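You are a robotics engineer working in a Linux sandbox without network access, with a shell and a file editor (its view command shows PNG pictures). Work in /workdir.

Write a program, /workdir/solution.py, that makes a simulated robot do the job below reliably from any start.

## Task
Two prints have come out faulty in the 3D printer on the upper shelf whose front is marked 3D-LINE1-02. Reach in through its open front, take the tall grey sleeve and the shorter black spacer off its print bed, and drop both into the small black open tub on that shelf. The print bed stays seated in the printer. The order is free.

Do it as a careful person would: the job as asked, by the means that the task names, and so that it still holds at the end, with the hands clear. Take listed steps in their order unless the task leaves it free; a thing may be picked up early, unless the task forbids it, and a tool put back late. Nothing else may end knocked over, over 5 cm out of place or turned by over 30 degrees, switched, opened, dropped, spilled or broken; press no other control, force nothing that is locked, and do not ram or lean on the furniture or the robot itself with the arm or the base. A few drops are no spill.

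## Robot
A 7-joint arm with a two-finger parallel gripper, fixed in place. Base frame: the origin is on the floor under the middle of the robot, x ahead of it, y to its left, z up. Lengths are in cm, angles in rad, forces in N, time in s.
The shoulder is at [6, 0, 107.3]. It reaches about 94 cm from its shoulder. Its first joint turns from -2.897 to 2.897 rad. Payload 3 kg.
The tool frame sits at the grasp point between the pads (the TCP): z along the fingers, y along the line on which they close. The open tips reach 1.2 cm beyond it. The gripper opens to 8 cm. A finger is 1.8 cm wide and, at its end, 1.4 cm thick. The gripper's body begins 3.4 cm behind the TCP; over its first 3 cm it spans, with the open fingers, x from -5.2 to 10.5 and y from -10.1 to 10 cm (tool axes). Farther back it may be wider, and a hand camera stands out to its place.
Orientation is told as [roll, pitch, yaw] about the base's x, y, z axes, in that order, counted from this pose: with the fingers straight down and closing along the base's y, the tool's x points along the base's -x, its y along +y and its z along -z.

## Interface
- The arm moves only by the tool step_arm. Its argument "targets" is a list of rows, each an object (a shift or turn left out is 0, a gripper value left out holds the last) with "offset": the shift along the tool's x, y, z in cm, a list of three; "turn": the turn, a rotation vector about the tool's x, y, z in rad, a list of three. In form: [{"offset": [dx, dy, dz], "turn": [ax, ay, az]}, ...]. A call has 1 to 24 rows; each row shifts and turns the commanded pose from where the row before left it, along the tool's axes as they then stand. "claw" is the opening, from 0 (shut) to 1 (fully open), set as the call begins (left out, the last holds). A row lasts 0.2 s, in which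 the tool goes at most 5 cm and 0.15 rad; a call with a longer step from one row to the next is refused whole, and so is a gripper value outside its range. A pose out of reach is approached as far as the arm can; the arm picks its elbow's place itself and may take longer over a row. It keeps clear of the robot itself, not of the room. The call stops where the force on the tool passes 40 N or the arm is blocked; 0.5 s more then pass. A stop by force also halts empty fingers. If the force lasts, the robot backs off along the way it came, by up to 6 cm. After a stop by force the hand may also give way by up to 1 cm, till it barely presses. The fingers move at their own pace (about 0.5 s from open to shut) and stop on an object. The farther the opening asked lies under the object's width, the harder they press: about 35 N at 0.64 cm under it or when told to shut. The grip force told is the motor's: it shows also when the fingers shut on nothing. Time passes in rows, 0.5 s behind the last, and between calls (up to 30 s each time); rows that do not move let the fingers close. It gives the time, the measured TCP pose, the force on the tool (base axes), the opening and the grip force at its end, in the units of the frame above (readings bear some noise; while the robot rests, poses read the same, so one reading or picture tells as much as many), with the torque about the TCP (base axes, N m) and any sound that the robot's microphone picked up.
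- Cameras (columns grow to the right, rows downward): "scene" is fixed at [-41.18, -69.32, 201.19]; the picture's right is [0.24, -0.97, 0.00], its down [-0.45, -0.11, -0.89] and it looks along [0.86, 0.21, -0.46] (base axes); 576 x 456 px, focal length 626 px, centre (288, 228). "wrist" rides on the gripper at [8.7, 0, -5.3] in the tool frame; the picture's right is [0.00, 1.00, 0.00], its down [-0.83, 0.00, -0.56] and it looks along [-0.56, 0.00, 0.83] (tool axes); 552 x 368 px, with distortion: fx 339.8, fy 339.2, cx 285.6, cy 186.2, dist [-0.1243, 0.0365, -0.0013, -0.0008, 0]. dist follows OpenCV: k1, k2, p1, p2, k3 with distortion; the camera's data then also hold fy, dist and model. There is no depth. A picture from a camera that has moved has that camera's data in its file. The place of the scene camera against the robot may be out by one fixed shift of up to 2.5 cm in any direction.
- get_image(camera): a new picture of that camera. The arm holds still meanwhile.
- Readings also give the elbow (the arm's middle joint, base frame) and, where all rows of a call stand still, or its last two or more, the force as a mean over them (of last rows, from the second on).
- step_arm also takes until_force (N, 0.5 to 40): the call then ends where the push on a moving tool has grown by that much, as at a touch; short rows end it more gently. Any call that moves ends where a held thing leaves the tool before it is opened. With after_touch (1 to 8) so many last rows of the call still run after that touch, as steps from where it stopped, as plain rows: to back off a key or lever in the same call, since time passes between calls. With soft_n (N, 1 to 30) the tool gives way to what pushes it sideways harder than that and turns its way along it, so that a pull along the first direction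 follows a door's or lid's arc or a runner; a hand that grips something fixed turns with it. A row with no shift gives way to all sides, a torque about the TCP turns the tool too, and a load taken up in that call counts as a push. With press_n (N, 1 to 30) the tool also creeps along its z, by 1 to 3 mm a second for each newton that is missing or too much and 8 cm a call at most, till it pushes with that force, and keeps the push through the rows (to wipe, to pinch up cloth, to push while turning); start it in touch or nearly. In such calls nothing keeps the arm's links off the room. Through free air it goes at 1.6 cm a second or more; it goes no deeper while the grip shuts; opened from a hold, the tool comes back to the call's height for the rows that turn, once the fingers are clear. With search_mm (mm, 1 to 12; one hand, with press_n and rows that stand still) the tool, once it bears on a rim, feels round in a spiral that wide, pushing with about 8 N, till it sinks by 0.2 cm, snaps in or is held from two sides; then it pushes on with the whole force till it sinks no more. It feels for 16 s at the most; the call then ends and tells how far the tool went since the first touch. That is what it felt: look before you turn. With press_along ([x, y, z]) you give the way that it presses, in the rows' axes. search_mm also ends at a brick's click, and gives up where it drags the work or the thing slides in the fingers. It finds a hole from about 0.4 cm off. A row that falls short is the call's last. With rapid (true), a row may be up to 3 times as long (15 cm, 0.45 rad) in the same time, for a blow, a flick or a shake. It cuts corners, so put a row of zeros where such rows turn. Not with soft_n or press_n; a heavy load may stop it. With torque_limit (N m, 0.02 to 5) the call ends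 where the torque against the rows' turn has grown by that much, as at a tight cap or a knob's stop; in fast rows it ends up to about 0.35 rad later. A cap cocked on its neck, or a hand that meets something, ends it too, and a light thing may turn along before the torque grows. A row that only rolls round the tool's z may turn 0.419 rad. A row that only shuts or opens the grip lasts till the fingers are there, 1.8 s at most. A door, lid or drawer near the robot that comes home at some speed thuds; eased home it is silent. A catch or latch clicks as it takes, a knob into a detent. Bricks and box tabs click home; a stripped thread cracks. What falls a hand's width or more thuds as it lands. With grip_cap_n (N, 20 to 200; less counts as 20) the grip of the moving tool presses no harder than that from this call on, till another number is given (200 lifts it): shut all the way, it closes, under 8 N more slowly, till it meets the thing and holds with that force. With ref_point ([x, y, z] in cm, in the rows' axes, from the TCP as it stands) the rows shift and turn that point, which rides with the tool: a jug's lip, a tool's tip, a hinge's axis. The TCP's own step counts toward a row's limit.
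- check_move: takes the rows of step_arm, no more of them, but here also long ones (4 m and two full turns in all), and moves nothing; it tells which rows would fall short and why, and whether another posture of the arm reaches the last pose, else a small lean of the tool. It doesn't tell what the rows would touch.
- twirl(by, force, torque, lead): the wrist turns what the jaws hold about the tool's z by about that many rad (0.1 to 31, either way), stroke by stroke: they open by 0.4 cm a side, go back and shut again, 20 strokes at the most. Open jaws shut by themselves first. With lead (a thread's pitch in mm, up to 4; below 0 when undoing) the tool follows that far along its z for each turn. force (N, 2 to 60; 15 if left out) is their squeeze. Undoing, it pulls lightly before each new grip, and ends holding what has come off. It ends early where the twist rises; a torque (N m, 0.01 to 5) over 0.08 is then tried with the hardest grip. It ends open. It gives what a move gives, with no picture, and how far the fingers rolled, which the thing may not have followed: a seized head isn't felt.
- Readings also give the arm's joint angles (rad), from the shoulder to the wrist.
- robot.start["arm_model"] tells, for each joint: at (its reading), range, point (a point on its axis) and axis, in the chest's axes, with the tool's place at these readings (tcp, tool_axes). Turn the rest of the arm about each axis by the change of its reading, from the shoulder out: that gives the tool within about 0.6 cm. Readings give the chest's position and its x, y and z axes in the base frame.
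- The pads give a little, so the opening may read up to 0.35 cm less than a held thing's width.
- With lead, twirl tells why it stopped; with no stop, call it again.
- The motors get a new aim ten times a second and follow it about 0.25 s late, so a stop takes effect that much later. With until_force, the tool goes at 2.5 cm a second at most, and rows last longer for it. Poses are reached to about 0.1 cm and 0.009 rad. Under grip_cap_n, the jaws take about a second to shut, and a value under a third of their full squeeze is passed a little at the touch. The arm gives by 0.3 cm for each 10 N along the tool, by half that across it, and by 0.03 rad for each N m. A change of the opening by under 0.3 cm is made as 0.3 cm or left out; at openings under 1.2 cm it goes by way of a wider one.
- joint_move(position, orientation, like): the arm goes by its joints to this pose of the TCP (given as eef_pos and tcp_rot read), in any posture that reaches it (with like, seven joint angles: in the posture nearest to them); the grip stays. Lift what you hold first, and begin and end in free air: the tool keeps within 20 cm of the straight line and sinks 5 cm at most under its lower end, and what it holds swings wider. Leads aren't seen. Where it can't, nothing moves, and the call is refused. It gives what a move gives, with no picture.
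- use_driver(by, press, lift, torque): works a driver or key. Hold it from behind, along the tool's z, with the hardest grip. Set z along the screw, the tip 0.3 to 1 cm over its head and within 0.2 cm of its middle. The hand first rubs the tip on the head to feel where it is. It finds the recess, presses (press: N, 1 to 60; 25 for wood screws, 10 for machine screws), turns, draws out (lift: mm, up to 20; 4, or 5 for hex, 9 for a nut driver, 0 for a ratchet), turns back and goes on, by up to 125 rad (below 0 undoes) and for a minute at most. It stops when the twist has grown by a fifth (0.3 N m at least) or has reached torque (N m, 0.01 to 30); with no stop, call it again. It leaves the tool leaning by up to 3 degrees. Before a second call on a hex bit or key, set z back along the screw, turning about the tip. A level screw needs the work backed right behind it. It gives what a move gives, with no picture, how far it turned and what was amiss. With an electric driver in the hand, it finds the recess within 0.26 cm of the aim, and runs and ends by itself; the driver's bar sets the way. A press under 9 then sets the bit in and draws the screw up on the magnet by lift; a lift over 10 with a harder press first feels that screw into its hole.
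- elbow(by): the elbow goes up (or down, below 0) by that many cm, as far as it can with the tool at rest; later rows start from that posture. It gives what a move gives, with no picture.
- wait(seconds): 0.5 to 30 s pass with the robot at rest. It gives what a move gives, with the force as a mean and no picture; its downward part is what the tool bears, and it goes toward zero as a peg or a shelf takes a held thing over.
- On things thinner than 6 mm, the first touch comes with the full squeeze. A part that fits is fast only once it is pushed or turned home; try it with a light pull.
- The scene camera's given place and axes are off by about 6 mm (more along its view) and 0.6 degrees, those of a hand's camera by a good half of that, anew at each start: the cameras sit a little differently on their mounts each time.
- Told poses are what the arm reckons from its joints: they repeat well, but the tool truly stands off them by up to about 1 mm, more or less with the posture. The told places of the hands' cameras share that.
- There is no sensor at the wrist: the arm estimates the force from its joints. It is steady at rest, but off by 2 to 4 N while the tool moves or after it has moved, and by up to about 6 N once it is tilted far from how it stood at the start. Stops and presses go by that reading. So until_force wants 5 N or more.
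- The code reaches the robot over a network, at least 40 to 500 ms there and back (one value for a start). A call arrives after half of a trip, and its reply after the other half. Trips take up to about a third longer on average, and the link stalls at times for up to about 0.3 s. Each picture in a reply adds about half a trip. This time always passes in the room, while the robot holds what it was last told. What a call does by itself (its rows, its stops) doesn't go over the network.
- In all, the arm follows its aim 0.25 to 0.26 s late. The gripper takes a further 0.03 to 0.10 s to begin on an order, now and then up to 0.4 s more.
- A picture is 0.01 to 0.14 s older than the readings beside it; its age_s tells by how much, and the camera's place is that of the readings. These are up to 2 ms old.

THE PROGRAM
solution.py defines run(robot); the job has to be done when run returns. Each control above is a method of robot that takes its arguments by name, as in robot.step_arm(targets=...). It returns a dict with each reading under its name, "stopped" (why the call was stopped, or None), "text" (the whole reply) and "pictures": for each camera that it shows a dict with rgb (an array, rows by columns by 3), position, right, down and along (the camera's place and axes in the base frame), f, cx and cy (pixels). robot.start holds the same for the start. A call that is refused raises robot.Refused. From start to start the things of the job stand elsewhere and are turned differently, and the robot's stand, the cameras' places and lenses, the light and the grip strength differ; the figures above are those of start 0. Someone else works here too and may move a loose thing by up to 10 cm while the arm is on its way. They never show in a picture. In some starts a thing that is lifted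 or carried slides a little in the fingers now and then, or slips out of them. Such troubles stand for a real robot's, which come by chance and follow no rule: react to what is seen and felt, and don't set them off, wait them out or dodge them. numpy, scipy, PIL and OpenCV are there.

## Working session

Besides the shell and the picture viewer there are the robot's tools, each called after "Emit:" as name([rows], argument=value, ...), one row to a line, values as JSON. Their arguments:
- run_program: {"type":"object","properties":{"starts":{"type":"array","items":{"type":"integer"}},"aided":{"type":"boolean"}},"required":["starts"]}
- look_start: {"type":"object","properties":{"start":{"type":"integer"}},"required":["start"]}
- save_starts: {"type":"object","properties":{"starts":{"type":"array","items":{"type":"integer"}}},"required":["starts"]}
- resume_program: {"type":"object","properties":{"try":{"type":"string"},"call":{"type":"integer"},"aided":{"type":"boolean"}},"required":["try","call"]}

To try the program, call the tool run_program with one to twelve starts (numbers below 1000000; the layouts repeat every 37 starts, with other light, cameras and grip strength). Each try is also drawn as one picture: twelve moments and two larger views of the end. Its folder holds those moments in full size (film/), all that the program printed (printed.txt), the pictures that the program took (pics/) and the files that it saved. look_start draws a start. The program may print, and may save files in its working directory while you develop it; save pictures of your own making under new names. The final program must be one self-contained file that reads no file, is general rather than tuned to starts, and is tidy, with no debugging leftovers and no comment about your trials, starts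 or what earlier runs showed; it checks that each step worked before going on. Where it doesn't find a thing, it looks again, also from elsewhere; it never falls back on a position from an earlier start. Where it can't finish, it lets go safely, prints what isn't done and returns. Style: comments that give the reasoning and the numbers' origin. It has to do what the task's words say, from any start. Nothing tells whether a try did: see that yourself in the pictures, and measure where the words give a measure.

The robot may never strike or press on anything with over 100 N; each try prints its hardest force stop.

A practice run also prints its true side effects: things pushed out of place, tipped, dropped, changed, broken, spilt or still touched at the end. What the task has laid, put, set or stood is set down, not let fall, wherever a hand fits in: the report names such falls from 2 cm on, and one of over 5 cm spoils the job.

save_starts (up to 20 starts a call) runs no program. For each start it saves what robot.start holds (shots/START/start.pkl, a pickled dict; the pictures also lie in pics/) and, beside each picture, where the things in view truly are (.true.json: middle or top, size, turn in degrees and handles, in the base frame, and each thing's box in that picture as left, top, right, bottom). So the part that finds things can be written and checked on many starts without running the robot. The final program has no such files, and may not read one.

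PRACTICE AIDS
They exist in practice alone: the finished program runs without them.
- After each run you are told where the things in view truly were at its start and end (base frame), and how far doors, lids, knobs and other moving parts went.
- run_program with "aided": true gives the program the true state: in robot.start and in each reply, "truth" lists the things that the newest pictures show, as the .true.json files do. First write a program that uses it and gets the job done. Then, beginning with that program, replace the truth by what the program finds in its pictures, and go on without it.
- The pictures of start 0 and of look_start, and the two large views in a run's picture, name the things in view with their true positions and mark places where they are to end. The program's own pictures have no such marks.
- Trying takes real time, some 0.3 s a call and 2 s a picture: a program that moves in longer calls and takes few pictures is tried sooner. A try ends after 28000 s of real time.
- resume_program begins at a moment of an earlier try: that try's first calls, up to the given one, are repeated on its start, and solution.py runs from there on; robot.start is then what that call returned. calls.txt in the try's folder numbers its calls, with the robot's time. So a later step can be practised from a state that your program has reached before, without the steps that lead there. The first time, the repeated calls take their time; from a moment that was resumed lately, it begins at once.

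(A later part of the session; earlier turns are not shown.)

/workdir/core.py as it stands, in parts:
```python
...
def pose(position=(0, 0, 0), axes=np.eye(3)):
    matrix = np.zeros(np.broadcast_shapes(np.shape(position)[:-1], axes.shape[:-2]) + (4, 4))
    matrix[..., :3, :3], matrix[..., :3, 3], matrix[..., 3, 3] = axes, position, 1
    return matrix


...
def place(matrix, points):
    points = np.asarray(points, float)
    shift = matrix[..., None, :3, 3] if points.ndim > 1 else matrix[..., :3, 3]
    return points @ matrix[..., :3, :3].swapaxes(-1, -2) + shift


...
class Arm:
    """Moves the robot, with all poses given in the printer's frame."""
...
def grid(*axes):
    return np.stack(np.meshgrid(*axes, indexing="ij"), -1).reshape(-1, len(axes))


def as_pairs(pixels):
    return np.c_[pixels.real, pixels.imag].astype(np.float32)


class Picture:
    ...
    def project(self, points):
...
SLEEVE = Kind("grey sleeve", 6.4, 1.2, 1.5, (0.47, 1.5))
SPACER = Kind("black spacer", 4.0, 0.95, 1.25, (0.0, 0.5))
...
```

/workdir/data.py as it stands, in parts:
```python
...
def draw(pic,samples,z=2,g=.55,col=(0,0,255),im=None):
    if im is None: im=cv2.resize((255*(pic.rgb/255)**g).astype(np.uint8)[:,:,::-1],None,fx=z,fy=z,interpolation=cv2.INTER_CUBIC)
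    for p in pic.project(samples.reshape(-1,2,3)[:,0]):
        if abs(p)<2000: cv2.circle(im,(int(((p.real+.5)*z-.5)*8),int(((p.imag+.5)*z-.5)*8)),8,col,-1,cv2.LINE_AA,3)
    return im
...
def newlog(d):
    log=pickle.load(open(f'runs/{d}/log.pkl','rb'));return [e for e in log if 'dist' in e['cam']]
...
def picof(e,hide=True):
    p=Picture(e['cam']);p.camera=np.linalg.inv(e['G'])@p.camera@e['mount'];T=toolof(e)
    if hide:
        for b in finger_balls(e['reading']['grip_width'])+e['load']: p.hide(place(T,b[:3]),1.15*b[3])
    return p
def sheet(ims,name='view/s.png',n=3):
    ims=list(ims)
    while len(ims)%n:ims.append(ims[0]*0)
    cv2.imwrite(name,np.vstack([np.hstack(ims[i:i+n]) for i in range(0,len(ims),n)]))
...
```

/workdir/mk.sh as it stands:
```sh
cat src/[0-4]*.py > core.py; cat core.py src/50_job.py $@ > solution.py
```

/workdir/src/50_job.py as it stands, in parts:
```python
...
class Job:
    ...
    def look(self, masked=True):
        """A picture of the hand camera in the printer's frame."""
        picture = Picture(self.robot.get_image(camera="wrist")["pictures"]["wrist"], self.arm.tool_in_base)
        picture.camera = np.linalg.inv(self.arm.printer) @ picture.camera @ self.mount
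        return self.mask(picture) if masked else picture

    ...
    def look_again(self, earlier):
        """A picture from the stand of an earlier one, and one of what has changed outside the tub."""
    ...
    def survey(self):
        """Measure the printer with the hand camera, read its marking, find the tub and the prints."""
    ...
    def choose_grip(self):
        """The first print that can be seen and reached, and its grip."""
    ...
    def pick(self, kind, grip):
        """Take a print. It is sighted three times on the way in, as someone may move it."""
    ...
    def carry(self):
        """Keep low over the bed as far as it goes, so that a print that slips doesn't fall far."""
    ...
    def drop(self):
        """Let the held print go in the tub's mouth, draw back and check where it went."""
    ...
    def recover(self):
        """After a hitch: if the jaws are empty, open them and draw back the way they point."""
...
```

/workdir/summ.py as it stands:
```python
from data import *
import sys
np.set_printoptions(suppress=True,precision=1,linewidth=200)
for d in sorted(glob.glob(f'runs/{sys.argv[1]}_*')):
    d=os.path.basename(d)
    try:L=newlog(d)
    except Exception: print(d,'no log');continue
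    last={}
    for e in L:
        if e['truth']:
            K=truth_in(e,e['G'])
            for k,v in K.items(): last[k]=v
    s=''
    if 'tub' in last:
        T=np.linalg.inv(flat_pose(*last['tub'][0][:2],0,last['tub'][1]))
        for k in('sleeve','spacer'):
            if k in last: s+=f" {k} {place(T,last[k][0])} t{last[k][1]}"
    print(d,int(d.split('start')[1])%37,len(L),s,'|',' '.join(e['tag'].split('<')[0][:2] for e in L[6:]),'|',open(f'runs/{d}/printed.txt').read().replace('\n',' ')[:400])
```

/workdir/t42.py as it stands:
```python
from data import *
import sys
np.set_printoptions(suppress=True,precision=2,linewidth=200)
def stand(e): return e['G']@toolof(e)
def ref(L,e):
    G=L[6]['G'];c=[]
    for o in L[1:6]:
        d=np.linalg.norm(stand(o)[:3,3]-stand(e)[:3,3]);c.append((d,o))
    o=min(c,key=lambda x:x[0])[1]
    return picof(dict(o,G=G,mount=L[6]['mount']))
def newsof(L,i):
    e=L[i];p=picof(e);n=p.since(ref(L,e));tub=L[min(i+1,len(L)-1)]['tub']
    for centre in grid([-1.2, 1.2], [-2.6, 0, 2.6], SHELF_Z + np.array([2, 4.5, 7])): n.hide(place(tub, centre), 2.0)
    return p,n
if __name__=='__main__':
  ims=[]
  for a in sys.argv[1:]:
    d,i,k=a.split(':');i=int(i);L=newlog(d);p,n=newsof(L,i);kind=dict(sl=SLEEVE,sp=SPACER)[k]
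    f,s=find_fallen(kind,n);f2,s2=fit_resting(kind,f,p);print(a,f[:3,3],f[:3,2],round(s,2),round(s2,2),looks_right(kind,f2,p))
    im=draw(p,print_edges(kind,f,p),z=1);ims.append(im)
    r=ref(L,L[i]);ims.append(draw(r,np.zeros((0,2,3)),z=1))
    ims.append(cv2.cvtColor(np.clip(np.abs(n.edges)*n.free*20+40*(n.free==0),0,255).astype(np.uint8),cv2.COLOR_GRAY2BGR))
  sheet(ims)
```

View /workdir/view/s.png

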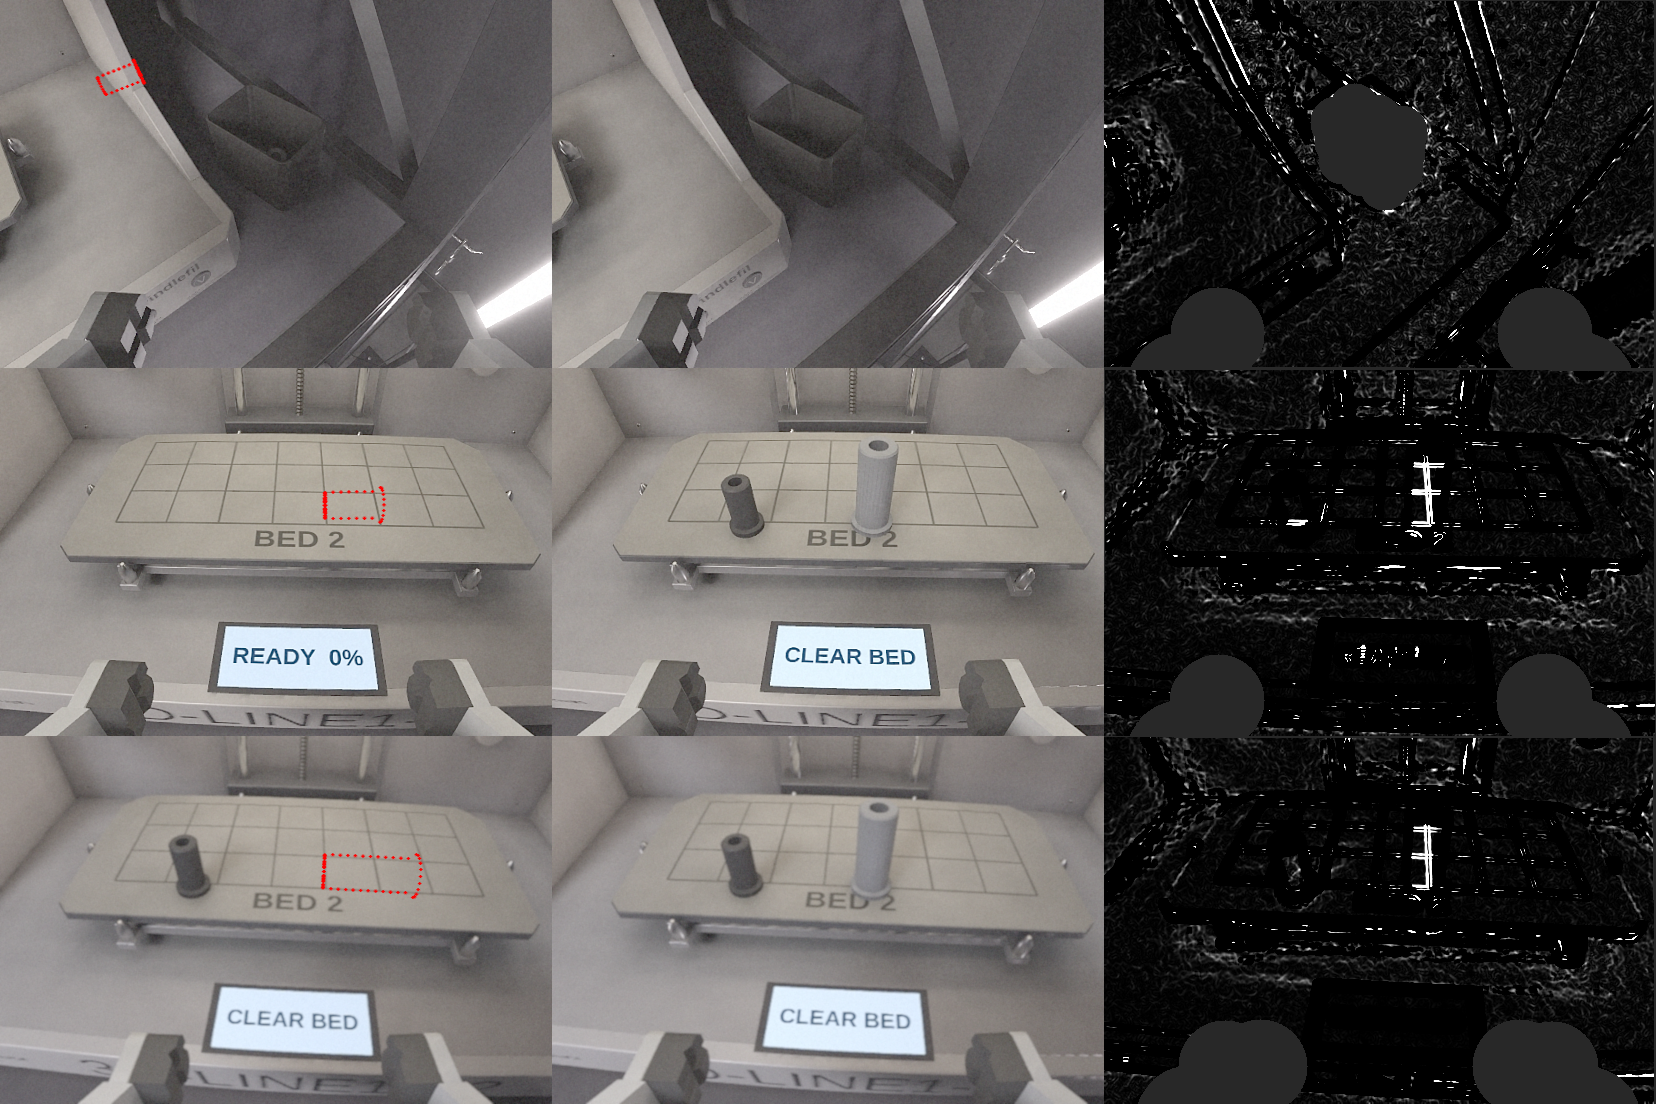

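```bash
cd /workdir && cat > dev_fall.py <<'E'

# ---- practice only: let the print go in mid-carry, to test the recovery
_job_run = _run
SURVEY_ONLY = True
def _run(spy):
    seed = int(abs(hash((tuple(spy.start['eef_pos']), float(np.asarray(spy.start['pictures']['wrist']['rgb'], float).sum())))) % 2**31)
    rnd = np.random.default_rng(seed)
    plan = {k: rnd.uniform(-31, -3) for k in (SLEEVE.name, SPACER.name)}
    if not SURVEY_ONLY: plan.pop(rnd.choice([SLEEVE.name, SPACER.name, SPACER.name]))
    command = Arm.command
    def sabotage(arm, **order):
        job = spy.job
        rows = order.get('targets', [])
        if job.held and job.held[0].name in plan and 'claw' not in order and 'until_force' not in order:
            T = arm.tool
            for k, row in enumerate(rows):
                T = T @ pose(row['offset'], Rotation.from_rotvec(row['turn']).as_matrix())
                if T[1, 3] < plan[job.held[0].name]:
                    print('SABOTAGE', job.held[0].name, T[:3, 3]); plan.pop(job.held[0].name)
                    if k > 1: command(arm, targets=rows[:k - 1])
                    command(arm, targets=rows[max(k - 1, 0):k + 3], claw=(arm.reading['grip_width'] + 0.8) / 8)
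                    command(arm, targets=[{}] * 4, claw=0)
                    arm.reading = dict(arm.reading, stopped='the held thing left the tool')
                    return
        command(arm, **order)
    Arm.command = sabotage
    if not SURVEY_ONLY: return _job_run(spy)
    job = Job(spy); job.survey()
    for kind in (SLEEVE, SPACER):
        try:
            job.left = [kind]; job.sighted = []
            job.pick(*job.choose_grip()); job.carry(); job.drop()
        except Trouble as t:
            print(t); job.recover()
            t = job.look(); tr = spy.log[-1]['truth']
            for view in job.before: job.look_again(view)
            for x in spy.log[-1]['truth'] + spy.log[-2]['truth'] + spy.log[-3]['truth']:
                p = place(np.linalg.inv(job.arm.printer), x['centre'])
                if x['name'] == 'printed sleeve' and kind is SLEEVE: job.places[SLEEVE] = pose(p)
E
sh mk.sh devlog.py dev_fall.py
```

```text
(no output)
```

Emit:
run_program(starts=[38,39,40,41,42,43,44,47,48,49,50,51], aided=true)

```text
start 38: the program crashed; ended at 121 s after 43 calls; force stops 0; side effects: part is still touched; picture: runs/020_start38/film.png
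truly, at the start (base frame, cm): printed sleeve middle [47.4, -40.3, 151.7], turned -135.0 degrees; purge tub middle [19.7, -63.3, 142.8], turned -72.0 degrees; printed spacer middle [53.4, -33.6, 150.5], turned -135.0 degrees
truly, at the end (base frame, cm): printed sleeve middle [38.3, -28.3, 155.1], turned -134.0 degrees; purge tub middle [19.7, -63.3, 142.8], turned -72.0 degrees; printed spacer middle [53.4, -33.6, 150.5], turned -135.0 degrees; print bed middle [51.5, -42.5, 148.1], turned -135.0 degrees; upper right printer middle [51.5, -42.5, 157.2], turned -135.0 degrees; upper right printer bed lift middle [54.1, -45.1, 146.6], slid to -0.0 (shut -0.2, open 16.9); upper right printer start key middle [25.9, -44.8, 141.7], slid to -0.0 (shut 0.0, open 0.2); upper right printer top lid middle [50.7, -41.6, 175.2], turned to -0.0 degrees (shut 0.0, open 100.0)
truly, parts that move: upper right printer bed lift slides from -2 (shut) to 169 (open) mm: -0 at the start, -0 to -0 on the way, -0 at the end; upper right printer top lid turns from 0 (shut) to 100 (open) degrees: -0 at the start, -0 to -0 on the way, -0 at the end; upper right printer start key slides from 0 (shut) to 2 (open) mm: -0 at the start, -0 to -0 on the way, -0 at the end; upper right printer bed-down key slides from 0 (shut) to 2 (open) mm: -0 at the start, -0 to -0 on the way, -0 at the end
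SABOTAGE grey sleeve [ -6.3  -14.5  152.83]
the move ended early (the held thing left the tool)
the arm has no room to grip the black spacer
Traceback (most recent call last):
  File "solution.py", line 1464, in _run
    job.pick(*job.choose_grip()); job.carry(); job.drop()
              ~~~~~~~~~~~~~~~^^
  File "solution.py", line 1232, in choose_grip
    raise trouble
  File "solution.py", line 1228, in choose_grip
    return kind, plan_grip(self.arm, kind, self.places[kind])
                 ~~~~~~~~~^^^^^^^^^^^^^^^^^^^^^^^^^^^^^^^^^^^
  File "solution.py", line 1033, in plan_grip
    return arm.choose(families, 1.0, f"grip the {kind.name}")
           ~~~~~~~~~~^^^^^^^^^^^^^^^^^^^^^^^^^^^^^^^^^^^^^^^^
  File "solution.py", line 376, in choose
    raise NoWay(f"the arm has no room to {purpose}")
<run_path>.NoWay: the arm has no room to grip the black spacer

During handling of the above exception, another exception occurred:

Traceback (most recent call last):
  File "solution.py", line 1431, in run
    try: _run(spy)
         ~~~~^^^^^
  File "solution.py", line 1468, in _run
    for view in job.before: job.look_again(view)
                            ~~~~~~~~~~~~~~^^^^^^
  File "solution.py", line 1121, in look_again
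    self.arm.go([np.linalg.inv(self.arm.printer) @ earlier.stand])
    ~~~~~~~~~~~^^^^^^^^^^^^^^^^^^^^^^^^^^^^^^^^^^^^^^^^^^^^^^^^^^^
  File "solution.py", line 424, in go
    raise NoWay("there is no clear way for the arm")
<run_path>.NoWay: there is no clear way for the arm

start 39: the program ran to its end; ended at 131 s after 59 calls; force stops 0; side effects: none; picture: runs/020_start39/film.png
truly, at the start (base frame, cm): printed sleeve middle [54.4, -40.3, 151.7], turned -135.0 degrees; purge tub middle [25.2, -63.8, 142.8], turned -40.0 degrees; printed spacer middle [60.5, -33.6, 150.5], turned -135.0 degrees
truly, at the end (base frame, cm): printed sleeve middle [30.4, -55.4, 145.9], turned 111.0 degrees; purge tub middle [25.2, -63.8, 142.8], turned -40.0 degrees; upper right printer bed-down key middle [29.6, -48.2, 141.7], slid to -0.0 (shut 0.0, open 0.2); upper right printer start key middle [32.9, -44.8, 141.7], slid to -0.0 (shut 0.0, open 0.2); snap hook middle [4.7, -57.0, 130.9], turned -135.0 degrees; print bed middle [58.6, -42.5, 148.1], turned -135.0 degrees; upper right printer middle [58.6, -42.5, 157.2], turned -135.0 degrees; upper right printer top lid middle [57.8, -41.6, 175.2], turned to -0.0 degrees (shut 0.0, open 100.0); upper right printer bed lift middle [61.2, -45.1, 146.6], slid to -0.0 (shut -0.2, open 16.9)
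truly, parts that move: upper right printer bed lift slides from -2 (shut) to 169 (open) mm: -0 at the start, -0 to -0 on the way, -0 at the end; upper right printer top lid turns from 0 (shut) to 100 (open) degrees: -0 at the start, -0 to -0 on the way, -0 at the end; upper right printer start key slides from 0 (shut) to 2 (open) mm: -0 at the start, -0 to -0 on the way, -0 at the end; upper right printer power switch turns from -11 (shut) to 11 (open) degrees: 11 at the start, 11 to 11 on the way, 11 at the end; upper right printer bed-down key slides from 0 (shut) to 2 (open) mm: -0 at the start, -0 to -0 on the way, -0 at the end
SABOTAGE grey sleeve [-11.51 -26.47 152.23]
the move ended early (the held thing left the tool)
the black spacer is no longer where it was

start 40: the program ran to its end; ended at 163 s after 68 calls; force stops 0; side effects: none; picture: runs/020_start40/film.png
truly, at the start (base frame, cm): printed sleeve middle [58.0, 50.9, 151.7], turned -45.0 degrees; purge tub middle [73.9, 18.2, 142.8], turned -81.0 degrees; printed spacer middle [51.3, 56.9, 150.5], turned -45.0 degrees; upper right printer bed-down key middle [65.9, 26.0, 141.7], slid to -0.0 (shut 0.0, open 0.2); upper right printer start key middle [62.5, 29.4, 141.7], slid to -0.0 (shut 0.0, open 0.2)
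truly, at the end (base frame, cm): printed sleeve middle [65.7, 31.1, 147.9], turned -81.0 degrees; purge tub middle [73.9, 18.2, 142.8], turned -81.0 degrees; printed spacer middle [62.5, 33.7, 146.7], turned -72.0 degrees; upper right printer bed-down key middle [65.9, 26.0, 141.7], slid to -0.0 (shut 0.0, open 0.2); upper right printer start key middle [62.5, 29.4, 141.7], slid to -0.0 (shut 0.0, open 0.2); snap hook middle [74.6, 1.2, 130.9], turned -45.0 degrees; print bed middle [60.2, 55.1, 148.1], turned -45.0 degrees; upper right printer middle [60.2, 55.1, 157.2], turned -45.0 degrees; upper right printer top lid middle [59.3, 54.2, 175.2], turned to -0.0 degrees (shut 0.0, open 100.0); upper right printer bed lift middle [62.7, 57.7, 146.6], slid to 0.0 (shut -0.2, open 16.9)
truly, parts that move: upper right printer bed-down key slides from 0 (shut) to 2 (open) mm: -0 at the start, -0 to -0 on the way, -0 at the end; upper right printer start key slides from 0 (shut) to 2 (open) mm: -0 at the start, -0 to -0 on the way, -0 at the end; upper right printer bed lift slides from -2 (shut) to 169 (open) mm: -0 at the start, -0 to -0 on the way, 0 at the end; upper right printer top lid turns from 0 (shut) to 100 (open) degrees: -0 at the start, -0 to -0 on the way, -0 at the end; upper right printer power switch turns from -11 (shut) to 11 (open) degrees: 11 at the start, 11 to 11 on the way, 11 at the end
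SABOTAGE grey sleeve [-13.54 -20.54 152.73]
the move ended early (the held thing left the tool)
SABOTAGE black spacer [-16.29 -18.72 152.98]
the move ended early (the held thing left the tool)

start 41: the program ran to its end; ended at 167 s after 68 calls; force stops 0; side effects: none; picture: runs/020_start41/film.png
truly, at the start (base frame, cm): printed sleeve middle [47.0, -20.0, 151.7], turned -90.0 degrees; purge tub middle [35.5, -57.5, 142.8], turned -30.0 degrees; printed spacer middle [46.5, -11.0, 150.5], turned -90.0 degrees; upper right printer start key middle [35.0, -38.4, 141.7], slid to -0.0 (shut 0.0, open 0.2); upper right printer bed-down key middle [35.0, -43.2, 141.7], slid to -0.0 (shut 0.0, open 0.2); upper right printer power switch middle [34.7, 5.2, 142.0], turned to 11.0 degrees (shut -11.0, open 11.0); print bed middle [51.5, -18.6, 148.1], turned -90.0 degrees; upper right printer bed lift middle [55.1, -18.6, 146.6], slid to -0.0 (shut -0.2, open 16.9); upper right printer middle [51.5, -18.6, 157.2], turned -90.0 degrees
truly, at the end (base frame, cm): printed sleeve middle [38.1, -42.4, 146.1], turned 152.0 degrees; purge tub middle [35.5, -57.5, 142.8], turned -30.0 degrees; printed spacer middle [38.5, -35.1, 145.8], turned -99.0 degrees; upper right printer bed-down key middle [35.0, -43.2, 141.7], slid to -0.0 (shut 0.0, open 0.2); snap hook middle [23.6, -67.0, 130.9], turned -90.0 degrees; print bed middle [51.5, -18.6, 148.1], turned -90.0 degrees; upper right printer middle [51.5, -18.6, 157.2], turned -90.0 degrees; upper right printer top lid middle [50.3, -18.6, 175.2], turned to -0.0 degrees (shut 0.0, open 100.0); upper right printer bed lift middle [55.1, -18.6, 146.6], slid to -0.0 (shut -0.2, open 16.9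)
truly, parts that move: upper right printer start key slides from 0 (shut) to 2 (open) mm: -0 at the start, -0 to -0 on the way, -0 at the end; upper right printer bed-down key slides from 0 (shut) to 2 (open) mm: -0 at the start, -0 to -0 on the way, -0 at the end; upper right printer power switch turns from -11 (shut) to 11 (open) degrees: 11 at the start, 11 to 11 on the way, 11 at the end; upper right printer bed lift slides from -2 (shut) to 169 (open) mm: -0 at the start, -0 to -0 on the way, -0 at the end; upper right printer top lid turns from 0 (shut) to 100 (open) degrees: -0 at the start, -0 to -0 on the way, -0 at the end
SABOTAGE grey sleeve [-13.28 -22.05 152.49]
the move ended early (the held thing left the tool)
SABOTAGE black spacer [-11.59 -18.39 152.64]
the move ended early (the held thing left the tool)

start 42: the program ran to its end; ended at 153 s after 66 calls; force stops 0; side effects: none; picture: runs/020_start42/film.png
truly, at the start (base frame, cm): printed sleeve middle [57.0, 10.0, 151.7], turned -90.0 degrees; purge tub middle [54.0, -27.5, 142.8], turned -112.0 degrees; printed spacer middle [56.5, 19.0, 150.5], turned -90.0 degrees; upper right printer power switch middle [44.7, 35.2, 142.0], turned to 11.0 degrees (shut -11.0, open 11.0); printed spacer middle [42.0, 48.0, 140.9], turned -90.0 degrees; print bed middle [61.5, 11.4, 148.1], turned -90.0 degrees
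truly, at the end (base frame, cm): printed sleeve middle [49.9, -15.0, 147.9], turned -139.0 degrees; purge tub middle [54.0, -27.5, 142.8], turned -112.0 degrees; printed spacer middle [49.1, -12.0, 145.8], turned 111.0 degrees; upper right printer bed-down key middle [45.0, -13.2, 141.7], slid to -0.0 (shut 0.0, open 0.2); snap hook middle [33.6, -37.0, 130.9], turned -90.0 degrees; print bed middle [61.5, 11.4, 148.1], turned -90.0 degrees; upper right printer middle [61.5, 11.4, 157.2], turned -90.0 degrees; upper right printer top lid middle [60.3, 11.4, 175.2], turned to -0.0 degrees (shut 0.0, open 100.0); upper right printer bed lift middle [65.1, 11.4, 146.6], slid to 0.0 (shut -0.2, open 16.9)
truly, parts that move: upper right printer power switch turns from -11 (shut) to 11 (open) degrees: 11 at the start, 11 to 11 on the way, 11 at the end; upper right printer bed lift slides from -2 (shut) to 169 (open) mm: -0 at the start, -0 to -0 on the way, 0 at the end; upper right printer top lid turns from 0 (shut) to 100 (open) degrees: -0 at the start, -0 to -0 on the way, -0 at the end; upper right printer start key slides from 0 (shut) to 2 (open) mm: -0 at the start, -0 to -0 on the way, -0 at the end; upper right printer bed-down key slides from 0 (shut) to 2 (open) mm: -0 at the start, -0 to -0 on the way, -0 at the end
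SABOTAGE grey sleeve [-12.46 -30.49 152.56]
the move ended early (the held thing left the tool)
SABOTAGE black spacer [ -8.62 -16.81 152.45]
the move ended early (the held thing left the tool)

start 43: the program crashed; ended at 127 s after 44 calls; force stops 0; side effects: part is still touched; picture: runs/020_start43/film.png
truly, at the start (base frame, cm): printed sleeve middle [62.0, -5.0, 151.7], turned -90.0 degrees; purge tub middle [57.0, -40.1, 142.8], turned 72.0 degrees; printed spacer middle [61.5, 4.0, 150.5], turned -90.0 degrees; upper right printer start key middle [50.0, -23.4, 141.7], slid to -0.0 (shut 0.0, open 0.2); upper right printer bed-down key middle [50.0, -28.2, 141.7], slid to -0.0 (shut 0.0, open 0.2); upper right printer power switch middle [49.7, 20.2, 142.0], turned to 11.0 degrees (shut -11.0, open 11.0); print bed middle [66.5, -3.6, 148.1], turned -90.0 degrees; upper right printer bed lift middle [70.1, -3.6, 146.6], slid to -0.0 (shut -0.2, open 16.9); upper right printer middle [66.5, -3.6, 157.2], turned -90.0 degrees; printed spacer middle [47.0, 33.0, 140.9], turned -90.0 degrees
truly, at the end (base frame, cm): printed sleeve middle [46.7, -2.1, 154.9], turned -92.0 degrees; purge tub middle [57.0, -40.1, 142.8], turned 72.0 degrees; printed spacer middle [61.5, 4.0, 150.5], turned -90.0 degrees; print bed middle [66.5, -3.6, 148.1], turned -90.0 degrees; upper right printer middle [66.5, -3.6, 157.2], turned -90.0 degrees; upper right printer bed lift middle [70.1, -3.6, 146.6], slid to -0.0 (shut -0.2, open 16.9); upper right printer start key middle [50.0, -23.4, 141.7], slid to -0.0 (shut 0.0, open 0.2); upper right printer top lid middle [65.3, -3.6, 175.2], turned to -0.0 degrees (shut 0.0, open 100.0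); upper right printer bed-down key middle [50.0, -28.2, 141.7], slid to -0.0 (shut 0.0, open 0.2); printed spacer middle [47.0, 33.0, 140.9], turned -90.0 degrees
truly, parts that move: upper right printer start key slides from 0 (shut) to 2 (open) mm: -0 at the start, -0 to -0 on the way, -0 at the end; upper right printer bed-down key slides from 0 (shut) to 2 (open) mm: -0 at the start, -0 to -0 on the way, -0 at the end; upper right printer power switch turns from -11 (shut) to 11 (open) degrees: 11 at the start, 11 to 11 on the way, 11 at the end; upper right printer bed lift slides from -2 (shut) to 169 (open) mm: -0 at the start, -0 to -0 on the way, -0 at the end; upper right printer top lid turns from 0 (shut) to 100 (open) degrees: -0 at the start, -0 to -0 on the way, -0 at the end
SABOTAGE grey sleeve [ -6.3  -14.5  152.88]
the move ended early (the held thing left the tool)
the arm has no room to grip the black spacer
Traceback (most recent call last):
  File "solution.py", line 1464, in _run
    job.pick(*job.choose_grip()); job.carry(); job.drop()
              ~~~~~~~~~~~~~~~^^
  File "solution.py", line 1232, in choose_grip
    raise trouble
  File "solution.py", line 1228, in choose_grip
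    return kind, plan_grip(self.arm, kind, self.places[kind])
                 ~~~~~~~~~^^^^^^^^^^^^^^^^^^^^^^^^^^^^^^^^^^^
  File "solution.py", line 1033, in plan_grip
    return arm.choose(families, 1.0, f"grip the {kind.name}")
           ~~~~~~~~~~^^^^^^^^^^^^^^^^^^^^^^^^^^^^^^^^^^^^^^^^
  File "solution.py", line 376, in choose
    raise NoWay(f"the arm has no room to {purpose}")
<run_path>.NoWay: the arm has no room to grip the black spacer

During handling of the above exception, another exception occurred:

Traceback (most recent call last):
  File "solution.py", line 1431, in run
    try: _run(spy)
         ~~~~^^^^^
  File "solution.py", line 1468, in _run
    for view in job.before: job.look_again(view)
                            ~~~~~~~~~~~~~~^^^^^^
  File "solution.py", line 1121, in look_again
    self.arm.go([np.linalg.inv(self.arm.printer) @ earlier.stand])
    ~~~~~~~~~~~^^^^^^^^^^^^^^^^^^^^^^^^^^^^^^^^^^^^^^^^^^^^^^^^^^^
  File "solution.py", line 424, in go
    raise NoWay("there is no clear way for the arm")
<run_path>.NoWay: there is no clear way for the arm

start 44: the program crashed; ended at 118 s after 44 calls; force stops 0; side effects: part is still touched; picture: runs/020_start44/film.png
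truly, at the start (base frame, cm): printed sleeve middle [33.2, -54.4, 151.7], turned -135.0 degrees; purge tub middle [0.1, -73.6, 142.8], turned 24.0 degrees; printed spacer middle [39.2, -47.7, 150.5], turned -135.0 degrees; printed spacer middle [49.5, -17.0, 140.9], turned -135.0 degrees; upper right printer power switch middle [42.3, -27.9, 142.0], turned to 11.0 degrees (shut -11.0, open 11.0)
truly, at the end (base frame, cm): printed sleeve middle [25.8, -40.8, 155.0], turned -145.0 degrees; purge tub middle [0.1, -73.6, 142.8], turned 24.0 degrees; printed spacer middle [39.2, -47.7, 150.5], turned -135.0 degrees; print bed middle [37.4, -56.6, 148.1], turned -135.0 degrees; upper right printer middle [37.4, -56.6, 157.2], turned -135.0 degrees; upper right printer bed lift middle [40.0, -59.2, 146.6], slid to -0.0 (shut -0.2, open 16.9); upper right printer top lid middle [36.6, -55.8, 175.2], turned to -0.0 degrees (shut 0.0, open 100.0); upper right printer start key middle [11.7, -59.0, 141.7], slid to -0.0 (shut 0.0, open 0.2); upper right printer bed-down key middle [8.3, -62.4, 141.7], slid to -0.0 (shut 0.0, open 0.2); printed spacer middle [49.5, -17.0, 140.9], turned -135.0 degrees
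truly, parts that move: upper right printer power switch turns from -11 (shut) to 11 (open) degrees: 11 at the start, 11 to 11 on the way, 11 at the end; upper right printer bed lift slides from -2 (shut) to 169 (open) mm: -0 at the start, -0 to -0 on the way, -0 at the end; upper right printer start key slides from 0 (shut) to 2 (open) mm: -0 at the start, -0 to -0 on the way, -0 at the end; upper right printer top lid turns from 0 (shut) to 100 (open) degrees: -0 at the start, -0 to -0 on the way, -0 at the end; upper right dry box latch turns from 0 (shut) to 80 (open) degrees: 0 at the start, 0 to 0 on the way, 0 at the end; upper right printer bed-down key slides from 0 (shut) to 2 (open) mm: -0 at the start, -0 to -0 on the way, -0 at the end
SABOTAGE grey sleeve [ -6.04 -12.63 152.82]
the move ended early (the held thing left the tool)
the arm has no room to grip the black spacer
Traceback (most recent call last):
  File "solution.py", line 1464, in _run
    job.pick(*job.choose_grip()); job.carry(); job.drop()
              ~~~~~~~~~~~~~~~^^
  File "solution.py", line 1232, in choose_grip
    raise trouble
  File "solution.py", line 1228, in choose_grip
    return kind, plan_grip(self.arm, kind, self.places[kind])
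                 ~~~~~~~~~^^^^^^^^^^^^^^^^^^^^^^^^^^^^^^^^^^^
  File "solution.py", line 1033, in plan_grip
    return arm.choose(families, 1.0, f"grip the {kind.name}")
           ~~~~~~~~~~^^^^^^^^^^^^^^^^^^^^^^^^^^^^^^^^^^^^^^^^
  File "solution.py", line 376, in choose
    raise NoWay(f"the arm has no room to {purpose}")
<run_path>.NoWay: the arm has no room to grip the black spacer

During handling of the above exception, another exception occurred:

Traceback (most recent call last):
  File "solution.py", line 1431, in run
    try: _run(spy)
         ~~~~^^^^^
  File "solution.py", line 1468, in _run
    for view in job.before: job.look_again(view)
                            ~~~~~~~~~~~~~~^^^^^^
  File "solution.py", line 1121, in look_again
    self.arm.go([np.linalg.inv(self.arm.printer) @ earlier.stand])
    ~~~~~~~~~~~^^^^^^^^^^^^^^^^^^^^^^^^^^^^^^^^^^^^^^^^^^^^^^^^^^^
  File "solution.py", line 424, in go
    raise NoWay("there is no clear way for the arm")
<run_path>.NoWay: there is no clear way for the arm

start 47: the program ran to its end; ended at 150 s after 58 calls; force stops 0; side effects: none; picture: runs/020_start47/film.png
truly, at the start (base frame, cm): printed sleeve middle [40.3, 40.3, 151.7], turned -45.0 degrees; purge tub middle [60.4, 8.6, 142.8], turned 39.0 degrees; printed spacer middle [33.6, 46.3, 150.5], turned -45.0 degrees; upper right printer bed-down key middle [48.2, 15.4, 141.7], slid to -0.0 (shut 0.0, open 0.2); upper right printer start key middle [44.8, 18.8, 141.7], slid to -0.0 (shut 0.0, open 0.2)
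truly, at the end (base frame, cm): printed sleeve middle [51.4, 19.6, 146.1], turned -160.0 degrees; purge tub middle [60.4, 8.6, 142.8], turned 39.0 degrees; printed spacer middle [38.5, 50.8, 150.5], turned -48.0 degrees; upper right printer bed-down key middle [48.2, 15.4, 141.7], slid to -0.0 (shut 0.0, open 0.2); upper right printer start key middle [44.8, 18.8, 141.7], slid to -0.0 (shut 0.0, open 0.2); snap hook middle [57.0, -9.5, 130.9], turned -45.0 degrees; print bed middle [42.5, 44.5, 148.1], turned -45.0 degrees; upper right printer middle [42.5, 44.5, 157.2], turned -45.0 degrees; upper right printer top lid middle [41.6, 43.6, 175.2], turned to -0.0 degrees (shut 0.0, open 100.0); upper right printer bed lift middle [45.1, 47.0, 146.6], slid to -0.0 (shut -0.2, open 16.9)
truly, parts that move: upper right printer bed-down key slides from 0 (shut) to 2 (open) mm: -0 at the start, -0 to -0 on the way, -0 at the end; upper right printer start key slides from 0 (shut) to 2 (open) mm: -0 at the start, -0 to -0 on the way, -0 at the end; upper right printer power switch turns from -11 (shut) to 11 (open) degrees: 11 at the start, 11 to 11 on the way, 11 at the end; upper right printer bed lift slides from -2 (shut) to 169 (open) mm: -0 at the start, -0 to -0 on the way, -0 at the end; upper right printer top lid turns from 0 (shut) to 100 (open) degrees: -0 at the start, -0 to -0 on the way, -0 at the end
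SABOTAGE grey sleeve [-12.25 -22.   152.53]
the move ended early (the held thing left the tool)
the black spacer is no longer where it was

start 48: the program ran to its end; ended at 146 s after 64 calls; force stops 0; side effects: print is still touched; picture: runs/020_start48/film.png
truly, at the start (base frame, cm): printed sleeve middle [54.4, 33.2, 151.7], turned -45.0 degrees; purge tub middle [74.8, -0.1, 142.8], turned -27.0 degrees; printed spacer middle [47.7, 39.2, 150.5], turned -45.0 degrees; upper right printer start key middle [59.0, 11.7, 141.7], slid to -0.0 (shut 0.0, open 0.2); upper right printer bed-down key middle [62.4, 8.3, 141.7], slid to -0.0 (shut 0.0, open 0.2); snap hook middle [71.1, -16.5, 130.9], turned -45.0 degrees
truly, at the end (base frame, cm): printed sleeve middle [65.7, 9.1, 147.9], turned -100.0 degrees; purge tub middle [74.8, -0.1, 142.8], turned -27.0 degrees; printed spacer middle [55.5, 0.9, 154.7], turned -87.0 degrees; upper right printer bed-down key middle [62.4, 8.3, 141.7], slid to -0.0 (shut 0.0, open 0.2); upper right printer start key middle [59.0, 11.7, 141.7], slid to -0.0 (shut 0.0, open 0.2); snap hook middle [71.1, -16.5, 130.9], turned -45.0 degrees; print bed middle [56.6, 37.4, 148.1], turned -45.0 degrees; upper right printer middle [56.6, 37.4, 157.2], turned -45.0 degrees; upper right printer top lid middle [55.8, 36.6, 175.2], turned to -0.0 degrees (shut 0.0, open 100.0); upper right printer bed lift middle [59.2, 40.0, 146.6], slid to -0.0 (shut -0.2, open 16.9)
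truly, parts that move: upper right printer start key slides from 0 (shut) to 2 (open) mm: -0 at the start, -0 to -0 on the way, -0 at the end; upper right printer bed-down key slides from 0 (shut) to 2 (open) mm: -0 at the start, -0 to -0 on the way, -0 at the end; upper right printer bed lift slides from -2 (shut) to 169 (open) mm: -0 at the start, -0 to -0 on the way, -0 at the end; upper right printer power switch turns from -11 (shut) to 11 (open) degrees: 11 at the start, 11 to 11 on the way, 11 at the end; upper right printer top lid turns from 0 (shut) to 100 (open) degrees: -0 at the start, -0 to -0 on the way, -0 at the end
SABOTAGE grey sleeve [-15.66 -29.85 152.78]
the move ended early (the held thing left the tool)
SABOTAGE black spacer [ -6.08 -10.83 152.19]
the move ended early (the held thing left the tool)

start 49: the program crashed; ended at 110 s after 43 calls; force stops 0; side effects: part is still touched; picture: runs/020_start49/film.png
truly, at the start (base frame, cm): printed sleeve middle [67.0, 10.0, 151.7], turned -90.0 degrees; purge tub middle [60.9, -24.5, 142.8], turned -50.0 degrees; printed spacer middle [66.5, 19.0, 150.5], turned -90.0 degrees; upper right printer start key middle [55.0, -8.4, 141.7], slid to -0.0 (shut 0.0, open 0.2); upper right printer bed-down key middle [55.0, -13.2, 141.7], slid to -0.0 (shut 0.0, open 0.2); snap hook middle [43.6, -37.0, 130.9], turned -90.0 degrees; print bed middle [71.5, 11.4, 148.1], turned -90.0 degrees
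truly, at the end (base frame, cm): printed sleeve middle [52.2, 10.8, 155.2], turned -85.0 degrees; purge tub middle [60.9, -24.5, 142.8], turned -50.0 degrees; printed spacer middle [66.5, 19.0, 150.5], turned -90.0 degrees; print bed middle [71.5, 11.4, 148.1], turned -90.0 degrees; upper right printer start key middle [55.0, -8.4, 141.7], slid to -0.0 (shut 0.0, open 0.2); upper right printer middle [71.5, 11.4, 157.2], turned -90.0 degrees; upper right printer bed lift middle [75.1, 11.4, 146.6], slid to -0.0 (shut -0.2, open 16.9); upper right printer top lid middle [70.3, 11.4, 175.2], turned to -0.0 degrees (shut 0.0, open 100.0)
truly, parts that move: upper right printer start key slides from 0 (shut) to 2 (open) mm: -0 at the start, -0 to -0 on the way, -0 at the end; upper right printer bed-down key slides from 0 (shut) to 2 (open) mm: -0 at the start, -0 to -0 on the way, -0 at the end; upper right printer top lid turns from 0 (shut) to 100 (open) degrees: -0 at the start, -0 to -0 on the way, -0 at the end; upper right printer bed lift slides from -2 (shut) to 169 (open) mm: -0 at the start, -0 to -0 on the way, -0 at the end; upper right printer power switch turns from -11 (shut) to 11 (open) degrees: 11 at the start, 11 to 11 on the way, 11 at the end
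SABOTAGE grey sleeve [ -5.76 -10.76 152.75]
the move ended early (the held thing left the tool)
the arm has no room to grip the black spacer
Traceback (most recent call last):
  File "solution.py", line 1464, in _run
    job.pick(*job.choose_grip()); job.carry(); job.drop()
              ~~~~~~~~~~~~~~~^^
  File "solution.py", line 1232, in choose_grip
    raise trouble
  File "solution.py", line 1228, in choose_grip
    return kind, plan_grip(self.arm, kind, self.places[kind])
                 ~~~~~~~~~^^^^^^^^^^^^^^^^^^^^^^^^^^^^^^^^^^^
  File "solution.py", line 1033, in plan_grip
    return arm.choose(families, 1.0, f"grip the {kind.name}")
           ~~~~~~~~~~^^^^^^^^^^^^^^^^^^^^^^^^^^^^^^^^^^^^^^^^
  File "solution.py", line 376, in choose
    raise NoWay(f"the arm has no room to {purpose}")
<run_path>.NoWay: the arm has no room to grip the black spacer

During handling of the above exception, another exception occurred:

Traceback (most recent call last):
  File "solution.py", line 1431, in run
    try: _run(spy)
         ~~~~^^^^^
  File "solution.py", line 1468, in _run
    for view in job.before: job.look_again(view)
                            ~~~~~~~~~~~~~~^^^^^^
  File "solution.py", line 1121, in look_again
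    self.arm.go([np.linalg.inv(self.arm.printer) @ earlier.stand])
    ~~~~~~~~~~~^^^^^^^^^^^^^^^^^^^^^^^^^^^^^^^^^^^^^^^^^^^^^^^^^^^
  File "solution.py", line 424, in go
    raise NoWay("there is no clear way for the arm")
<run_path>.NoWay: there is no clear way for the arm

start 50: the program crashed; ended at 101 s after 42 calls; force stops 0; side effects: part is still touched; picture: runs/020_start50/film.png
truly, at the start (base frame, cm): printed sleeve middle [54.4, 54.4, 151.7], turned -45.0 degrees; purge tub middle [75.1, 26.7, 142.8], turned 149.0 degrees; printed spacer middle [47.7, 60.5, 150.5], turned -45.0 degrees; upper right printer bed-down key middle [62.4, 29.6, 141.7], slid to -0.0 (shut 0.0, open 0.2); upper right printer start key middle [59.0, 32.9, 141.7], slid to -0.0 (shut 0.0, open 0.2)
truly, at the end (base frame, cm): printed sleeve middle [42.3, 44.9, 155.0], turned -43.0 degrees; purge tub middle [75.1, 26.7, 142.8], turned 149.0 degrees; printed spacer middle [47.7, 60.5, 150.5], turned -45.0 degrees; print bed middle [56.6, 58.6, 148.1], turned -45.0 degrees; upper right printer middle [56.6, 58.6, 157.2], turned -45.0 degrees; upper right printer start key middle [59.0, 32.9, 141.7], slid to -0.0 (shut 0.0, open 0.2); upper right printer bed lift middle [59.2, 61.2, 146.6], slid to -0.0 (shut -0.2, open 16.9); upper right printer top lid middle [55.8, 57.8, 175.2], turned to -0.0 degrees (shut 0.0, open 100.0); upper right printer bed-down key middle [62.4, 29.6, 141.7], slid to -0.0 (shut 0.0, open 0.2)
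truly, parts that move: upper right printer bed-down key slides from 0 (shut) to 2 (open) mm: -0 at the start, -0 to -0 on the way, -0 at the end; upper right printer start key slides from 0 (shut) to 2 (open) mm: -0 at the start, -0 to -0 on the way, -0 at the end; upper right printer top lid turns from 0 (shut) to 100 (open) degrees: -0 at the start, -0 to -0 on the way, -0 at the end; upper right printer bed lift slides from -2 (shut) to 169 (open) mm: -0 at the start, -0 to -0 on the way, -0 at the end; upper right printer power switch turns from -11 (shut) to 11 (open) degrees: 11 at the start, 11 to 11 on the way, 11 at the end
SABOTAGE grey sleeve [ -5.06  -5.14 152.88]
the move ended early (the held thing left the tool)
the arm has no room to grip the black spacer
Traceback (most recent call last):
  File "solution.py", line 1464, in _run
    job.pick(*job.choose_grip()); job.carry(); job.drop()
              ~~~~~~~~~~~~~~~^^
  File "solution.py", line 1232, in choose_grip
    raise trouble
  File "solution.py", line 1228, in choose_grip
    return kind, plan_grip(self.arm, kind, self.places[kind])
                 ~~~~~~~~~^^^^^^^^^^^^^^^^^^^^^^^^^^^^^^^^^^^
  File "solution.py", line 1033, in plan_grip
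    return arm.choose(families, 1.0, f"grip the {kind.name}")
           ~~~~~~~~~~^^^^^^^^^^^^^^^^^^^^^^^^^^^^^^^^^^^^^^^^
  File "solution.py", line 376, in choose
    raise NoWay(f"the arm has no room to {purpose}")
<run_path>.NoWay: the arm has no room to grip the black spacer

During handling of the above exception, another exception occurred:

Traceback (most recent call last):
  File "solution.py", line 1431, in run
    try: _run(spy)
         ~~~~^^^^^
  File "solution.py", line 1468, in _run
    for view in job.before: job.look_again(view)
                            ~~~~~~~~~~~~~~^^^^^^
  File "solution.py", line 1121, in look_again
    self.arm.go([np.linalg.inv(self.arm.printer) @ earlier.stand])
    ~~~~~~~~~~~^^^^^^^^^^^^^^^^^^^^^^^^^^^^^^^^^^^^^^^^^^^^^^^^^^^
  File "solution.py", line 424, in go
    raise NoWay("there is no clear way for the arm")
<run_path>.NoWay: there is no clear way for the arm

start 51: the program ran to its end; ended at 148 s after 68 calls; force stops 0; side effects: none; picture: runs/020_start51/film.png
truly, at the start (base frame, cm): printed sleeve middle [72.0, -5.0, 151.7], turned -90.0 degrees; purge tub middle [67.4, -41.4, 142.8], turned 31.0 degrees; printed spacer middle [71.5, 4.0, 150.5], turned -90.0 degrees; upper right printer start key middle [60.0, -23.4, 141.7], slid to -0.0 (shut 0.0, open 0.2); upper right printer bed-down key middle [60.0, -28.2, 141.7], slid to -0.0 (shut 0.0, open 0.2); print bed middle [76.5, -3.6, 148.1], turned -90.0 degrees; upper right printer bed lift middle [80.1, -3.6, 146.6], slid to -0.0 (shut -0.2, open 16.9); upper right printer middle [76.5, -3.6, 157.2], turned -90.0 degrees
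truly, at the end (base frame, cm): printed sleeve middle [62.9, -32.2, 147.9], turned -118.0 degrees; purge tub middle [67.4, -41.4, 142.8], turned 31.0 degrees; printed spacer middle [66.6, -20.3, 145.8], turned -80.0 degrees; upper right printer bed-down key middle [60.0, -28.2, 141.7], slid to -0.0 (shut 0.0, open 0.2); upper right printer start key middle [60.0, -23.4, 141.7], slid to -0.0 (shut 0.0, open 0.2); snap hook middle [48.6, -52.0, 130.9], turned -90.0 degrees; print bed middle [76.5, -3.6, 148.1], turned -90.0 degrees; upper right printer middle [76.5, -3.6, 157.2], turned -90.0 degrees; upper right printer top lid middle [75.3, -3.6, 175.2], turned to -0.0 degrees (shut 0.0, open 100.0); upper right printer bed lift middle [80.1, -3.6, 146.6], slid to -0.0 (shut -0.2, open 16.9)
truly, parts that move: upper right printer start key slides from 0 (shut) to 2 (open) mm: -0 at the start, -0 to -0 on the way, -0 at the end; upper right printer bed-down key slides from 0 (shut) to 2 (open) mm: -0 at the start, -0 to -0 on the way, -0 at the end; upper right printer bed lift slides from -2 (shut) to 169 (open) mm: -0 at the start, -0 to -0 on the way, -0 at the end; upper right printer top lid turns from 0 (shut) to 100 (open) degrees: -0 at the start, -0 to -0 on the way, -0 at the end; upper right printer print head slides from -211 (shut) to 211 (open) mm: -205 at the start, -205 to -205 on the way, -205 at the end
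SABOTAGE grey sleeve [-14.05 -31.32 153.01]
the move ended early (the held thing left the tool)
SABOTAGE black spacer [-10.27 -17.19 152.91]
the move ended early (the held thing left the tool)
```

```bash
cd /workdir && cat > t43.py <<'E'
from t42 import *
def change(p,r):
    points = place(p.camera, grid([-15, 0, 15], [-10, 0, 10], [28]))
    warp = cv2.findHomography(*(as_pairs(q.project(points)) for q in (r, p)))[0]
    def planes(q):
        l=np.log(cv2.GaussianBlur(q.rgb,(0,0),1.5)+8)
        return np.dstack([l.mean(2),3*(l[...,2]-l[...,0])])
    old=cv2.warpPerspective(planes(r),warp,p.free.shape[::-1],borderMode=cv2.BORDER_REPLICATE);new=planes(p)
    new-=np.median(new-old,axis=(0,1))
    k=np.ones((7,7))
    return np.maximum(np.maximum(new-cv2.dilate(old,k),cv2.erode(old,k)-new),0)
if __name__=='__main__':
  ims=[]
  for a in sys.argv[1:]:
    d,i=a.split(':');i=int(i);L=newlog(d);e=L[i];p=picof(e);r=ref(L,e);c=change(p,r)
    ims.append(draw(p,np.zeros((0,2,3)),z=1));ims.append(np.clip(np.dstack([c[...,1],c[...,0],c[...,0]])*2550,0,255).astype(np.uint8))
  sheet(ims,n=4)
E
python summ.py 020 | cut -c1-200; OMP_NUM_THREADS=1 python t43.py 020_start39:11 020_start39:13 020_start41:20 020_start41:21 020_start42:20 020_start47:11 020_start51:20 020_start51:22
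```

```text
020_start38 1 18  sleeve [-27.5  28.5 155.1] t8 spacer [-17.8  41.2 150.5] t0 | lo si si si _r lo lo lo lo lo _r lo | SABOTAGE grey sleeve [ -6.3  -14.5  152.83] the move ended early (the held thing l
020_start39 2 23  sleeve [ -1.4   9.8 145.9] t96 spacer [ 15.   45.9 150.5] t0 | lo si si si _r lo lo lo lo lo si si _r lo lo lo lo | SABOTAGE grey sleeve [-11.51 -26.47 152.23] the move ended early (
020_start40 3 24  sleeve [ 14.    6.1 147.9] t0 spacer [ 17.1   8.8 146.7] t0 | lo si si si _r lo lo lo lo lo si si si _r lo lo lo lo | SABOTAGE grey sleeve [-13.54 -20.54 152.73] the move ended early
020_start41 4 24  sleeve [ -5.3  14.4 146.1] t93 spacer [ -8.6  20.9 145.8] t95 | lo si si si _r lo lo lo lo lo si si si _r lo lo lo lo | SABOTAGE grey sleeve [-13.28 -22.05 152.49] the move ended ear
020_start42 5 24  sleeve [ 10.1   8.5 147.9] t0 spacer [ 12.5  10.3 145.8] t95 | lo si si si _r lo lo lo lo lo si si si _r lo lo lo lo | SABOTAGE grey sleeve [-12.46 -30.49 152.56] the move ended earl
020_start43 6 18  sleeve [ 32.9  21.6 154.9] t6 spacer [ 43.3   9.3 150.5] t0 | lo si si si _r lo lo lo lo lo _r lo | SABOTAGE grey sleeve [ -6.3  -14.5  152.88] the move ended early (the held thing l
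020_start44 7 18  sleeve [ 36.8  19.5 155. ] t6 spacer [ 46.3   7.8 150.5] t0 | lo si si si _r lo lo lo lo lo _r lo | SABOTAGE grey sleeve [ -6.04 -12.63 152.82] the move ended early (the held thing l
020_start47 10 22  sleeve [ -0.1  14.2 146.1] t93 spacer [  9.5  46.6 150.5] t0 | lo si si si _r lo lo lo lo lo si _r lo lo lo lo | SABOTAGE grey sleeve [-12.25 -22.   152.53] the move ended early (th
020_start48 11 24  sleeve [-12.3   4.1 147.9] t0 spacer [-17.7  -7.9 154.7] t7 | lo si si si _r lo lo lo lo lo si si si _r lo lo lo lo | SABOTAGE grey sleeve [-15.66 -29.85 152.78] the move ended earl
020_start49 12 18  sleeve [-32.7  16.1 155.2] t8 spacer [-29.7  32.3 150.5] t0 | lo si si si _r lo lo lo lo lo _r lo | SABOTAGE grey sleeve [ -5.76 -10.76 152.75] the move ended early (the held thing 
020_start50 13 18  sleeve [-37.5  -1.3 155. ] t6 spacer [-40.9  14.9 150.5] t0 | lo si si si _r lo lo lo lo lo _r lo | SABOTAGE grey sleeve [ -5.06  -5.14 152.88] the move ended early (the held thing 
020_start51 14 24  sleeve [  0.9  10.2 147.9] t0 spacer [ 10.2  18.5 145.8] t95 | lo si si si _r lo lo lo lo lo si si si _r lo lo lo lo | SABOTAGE grey sleeve [-14.05 -31.32 153.01] the move ended ear
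```

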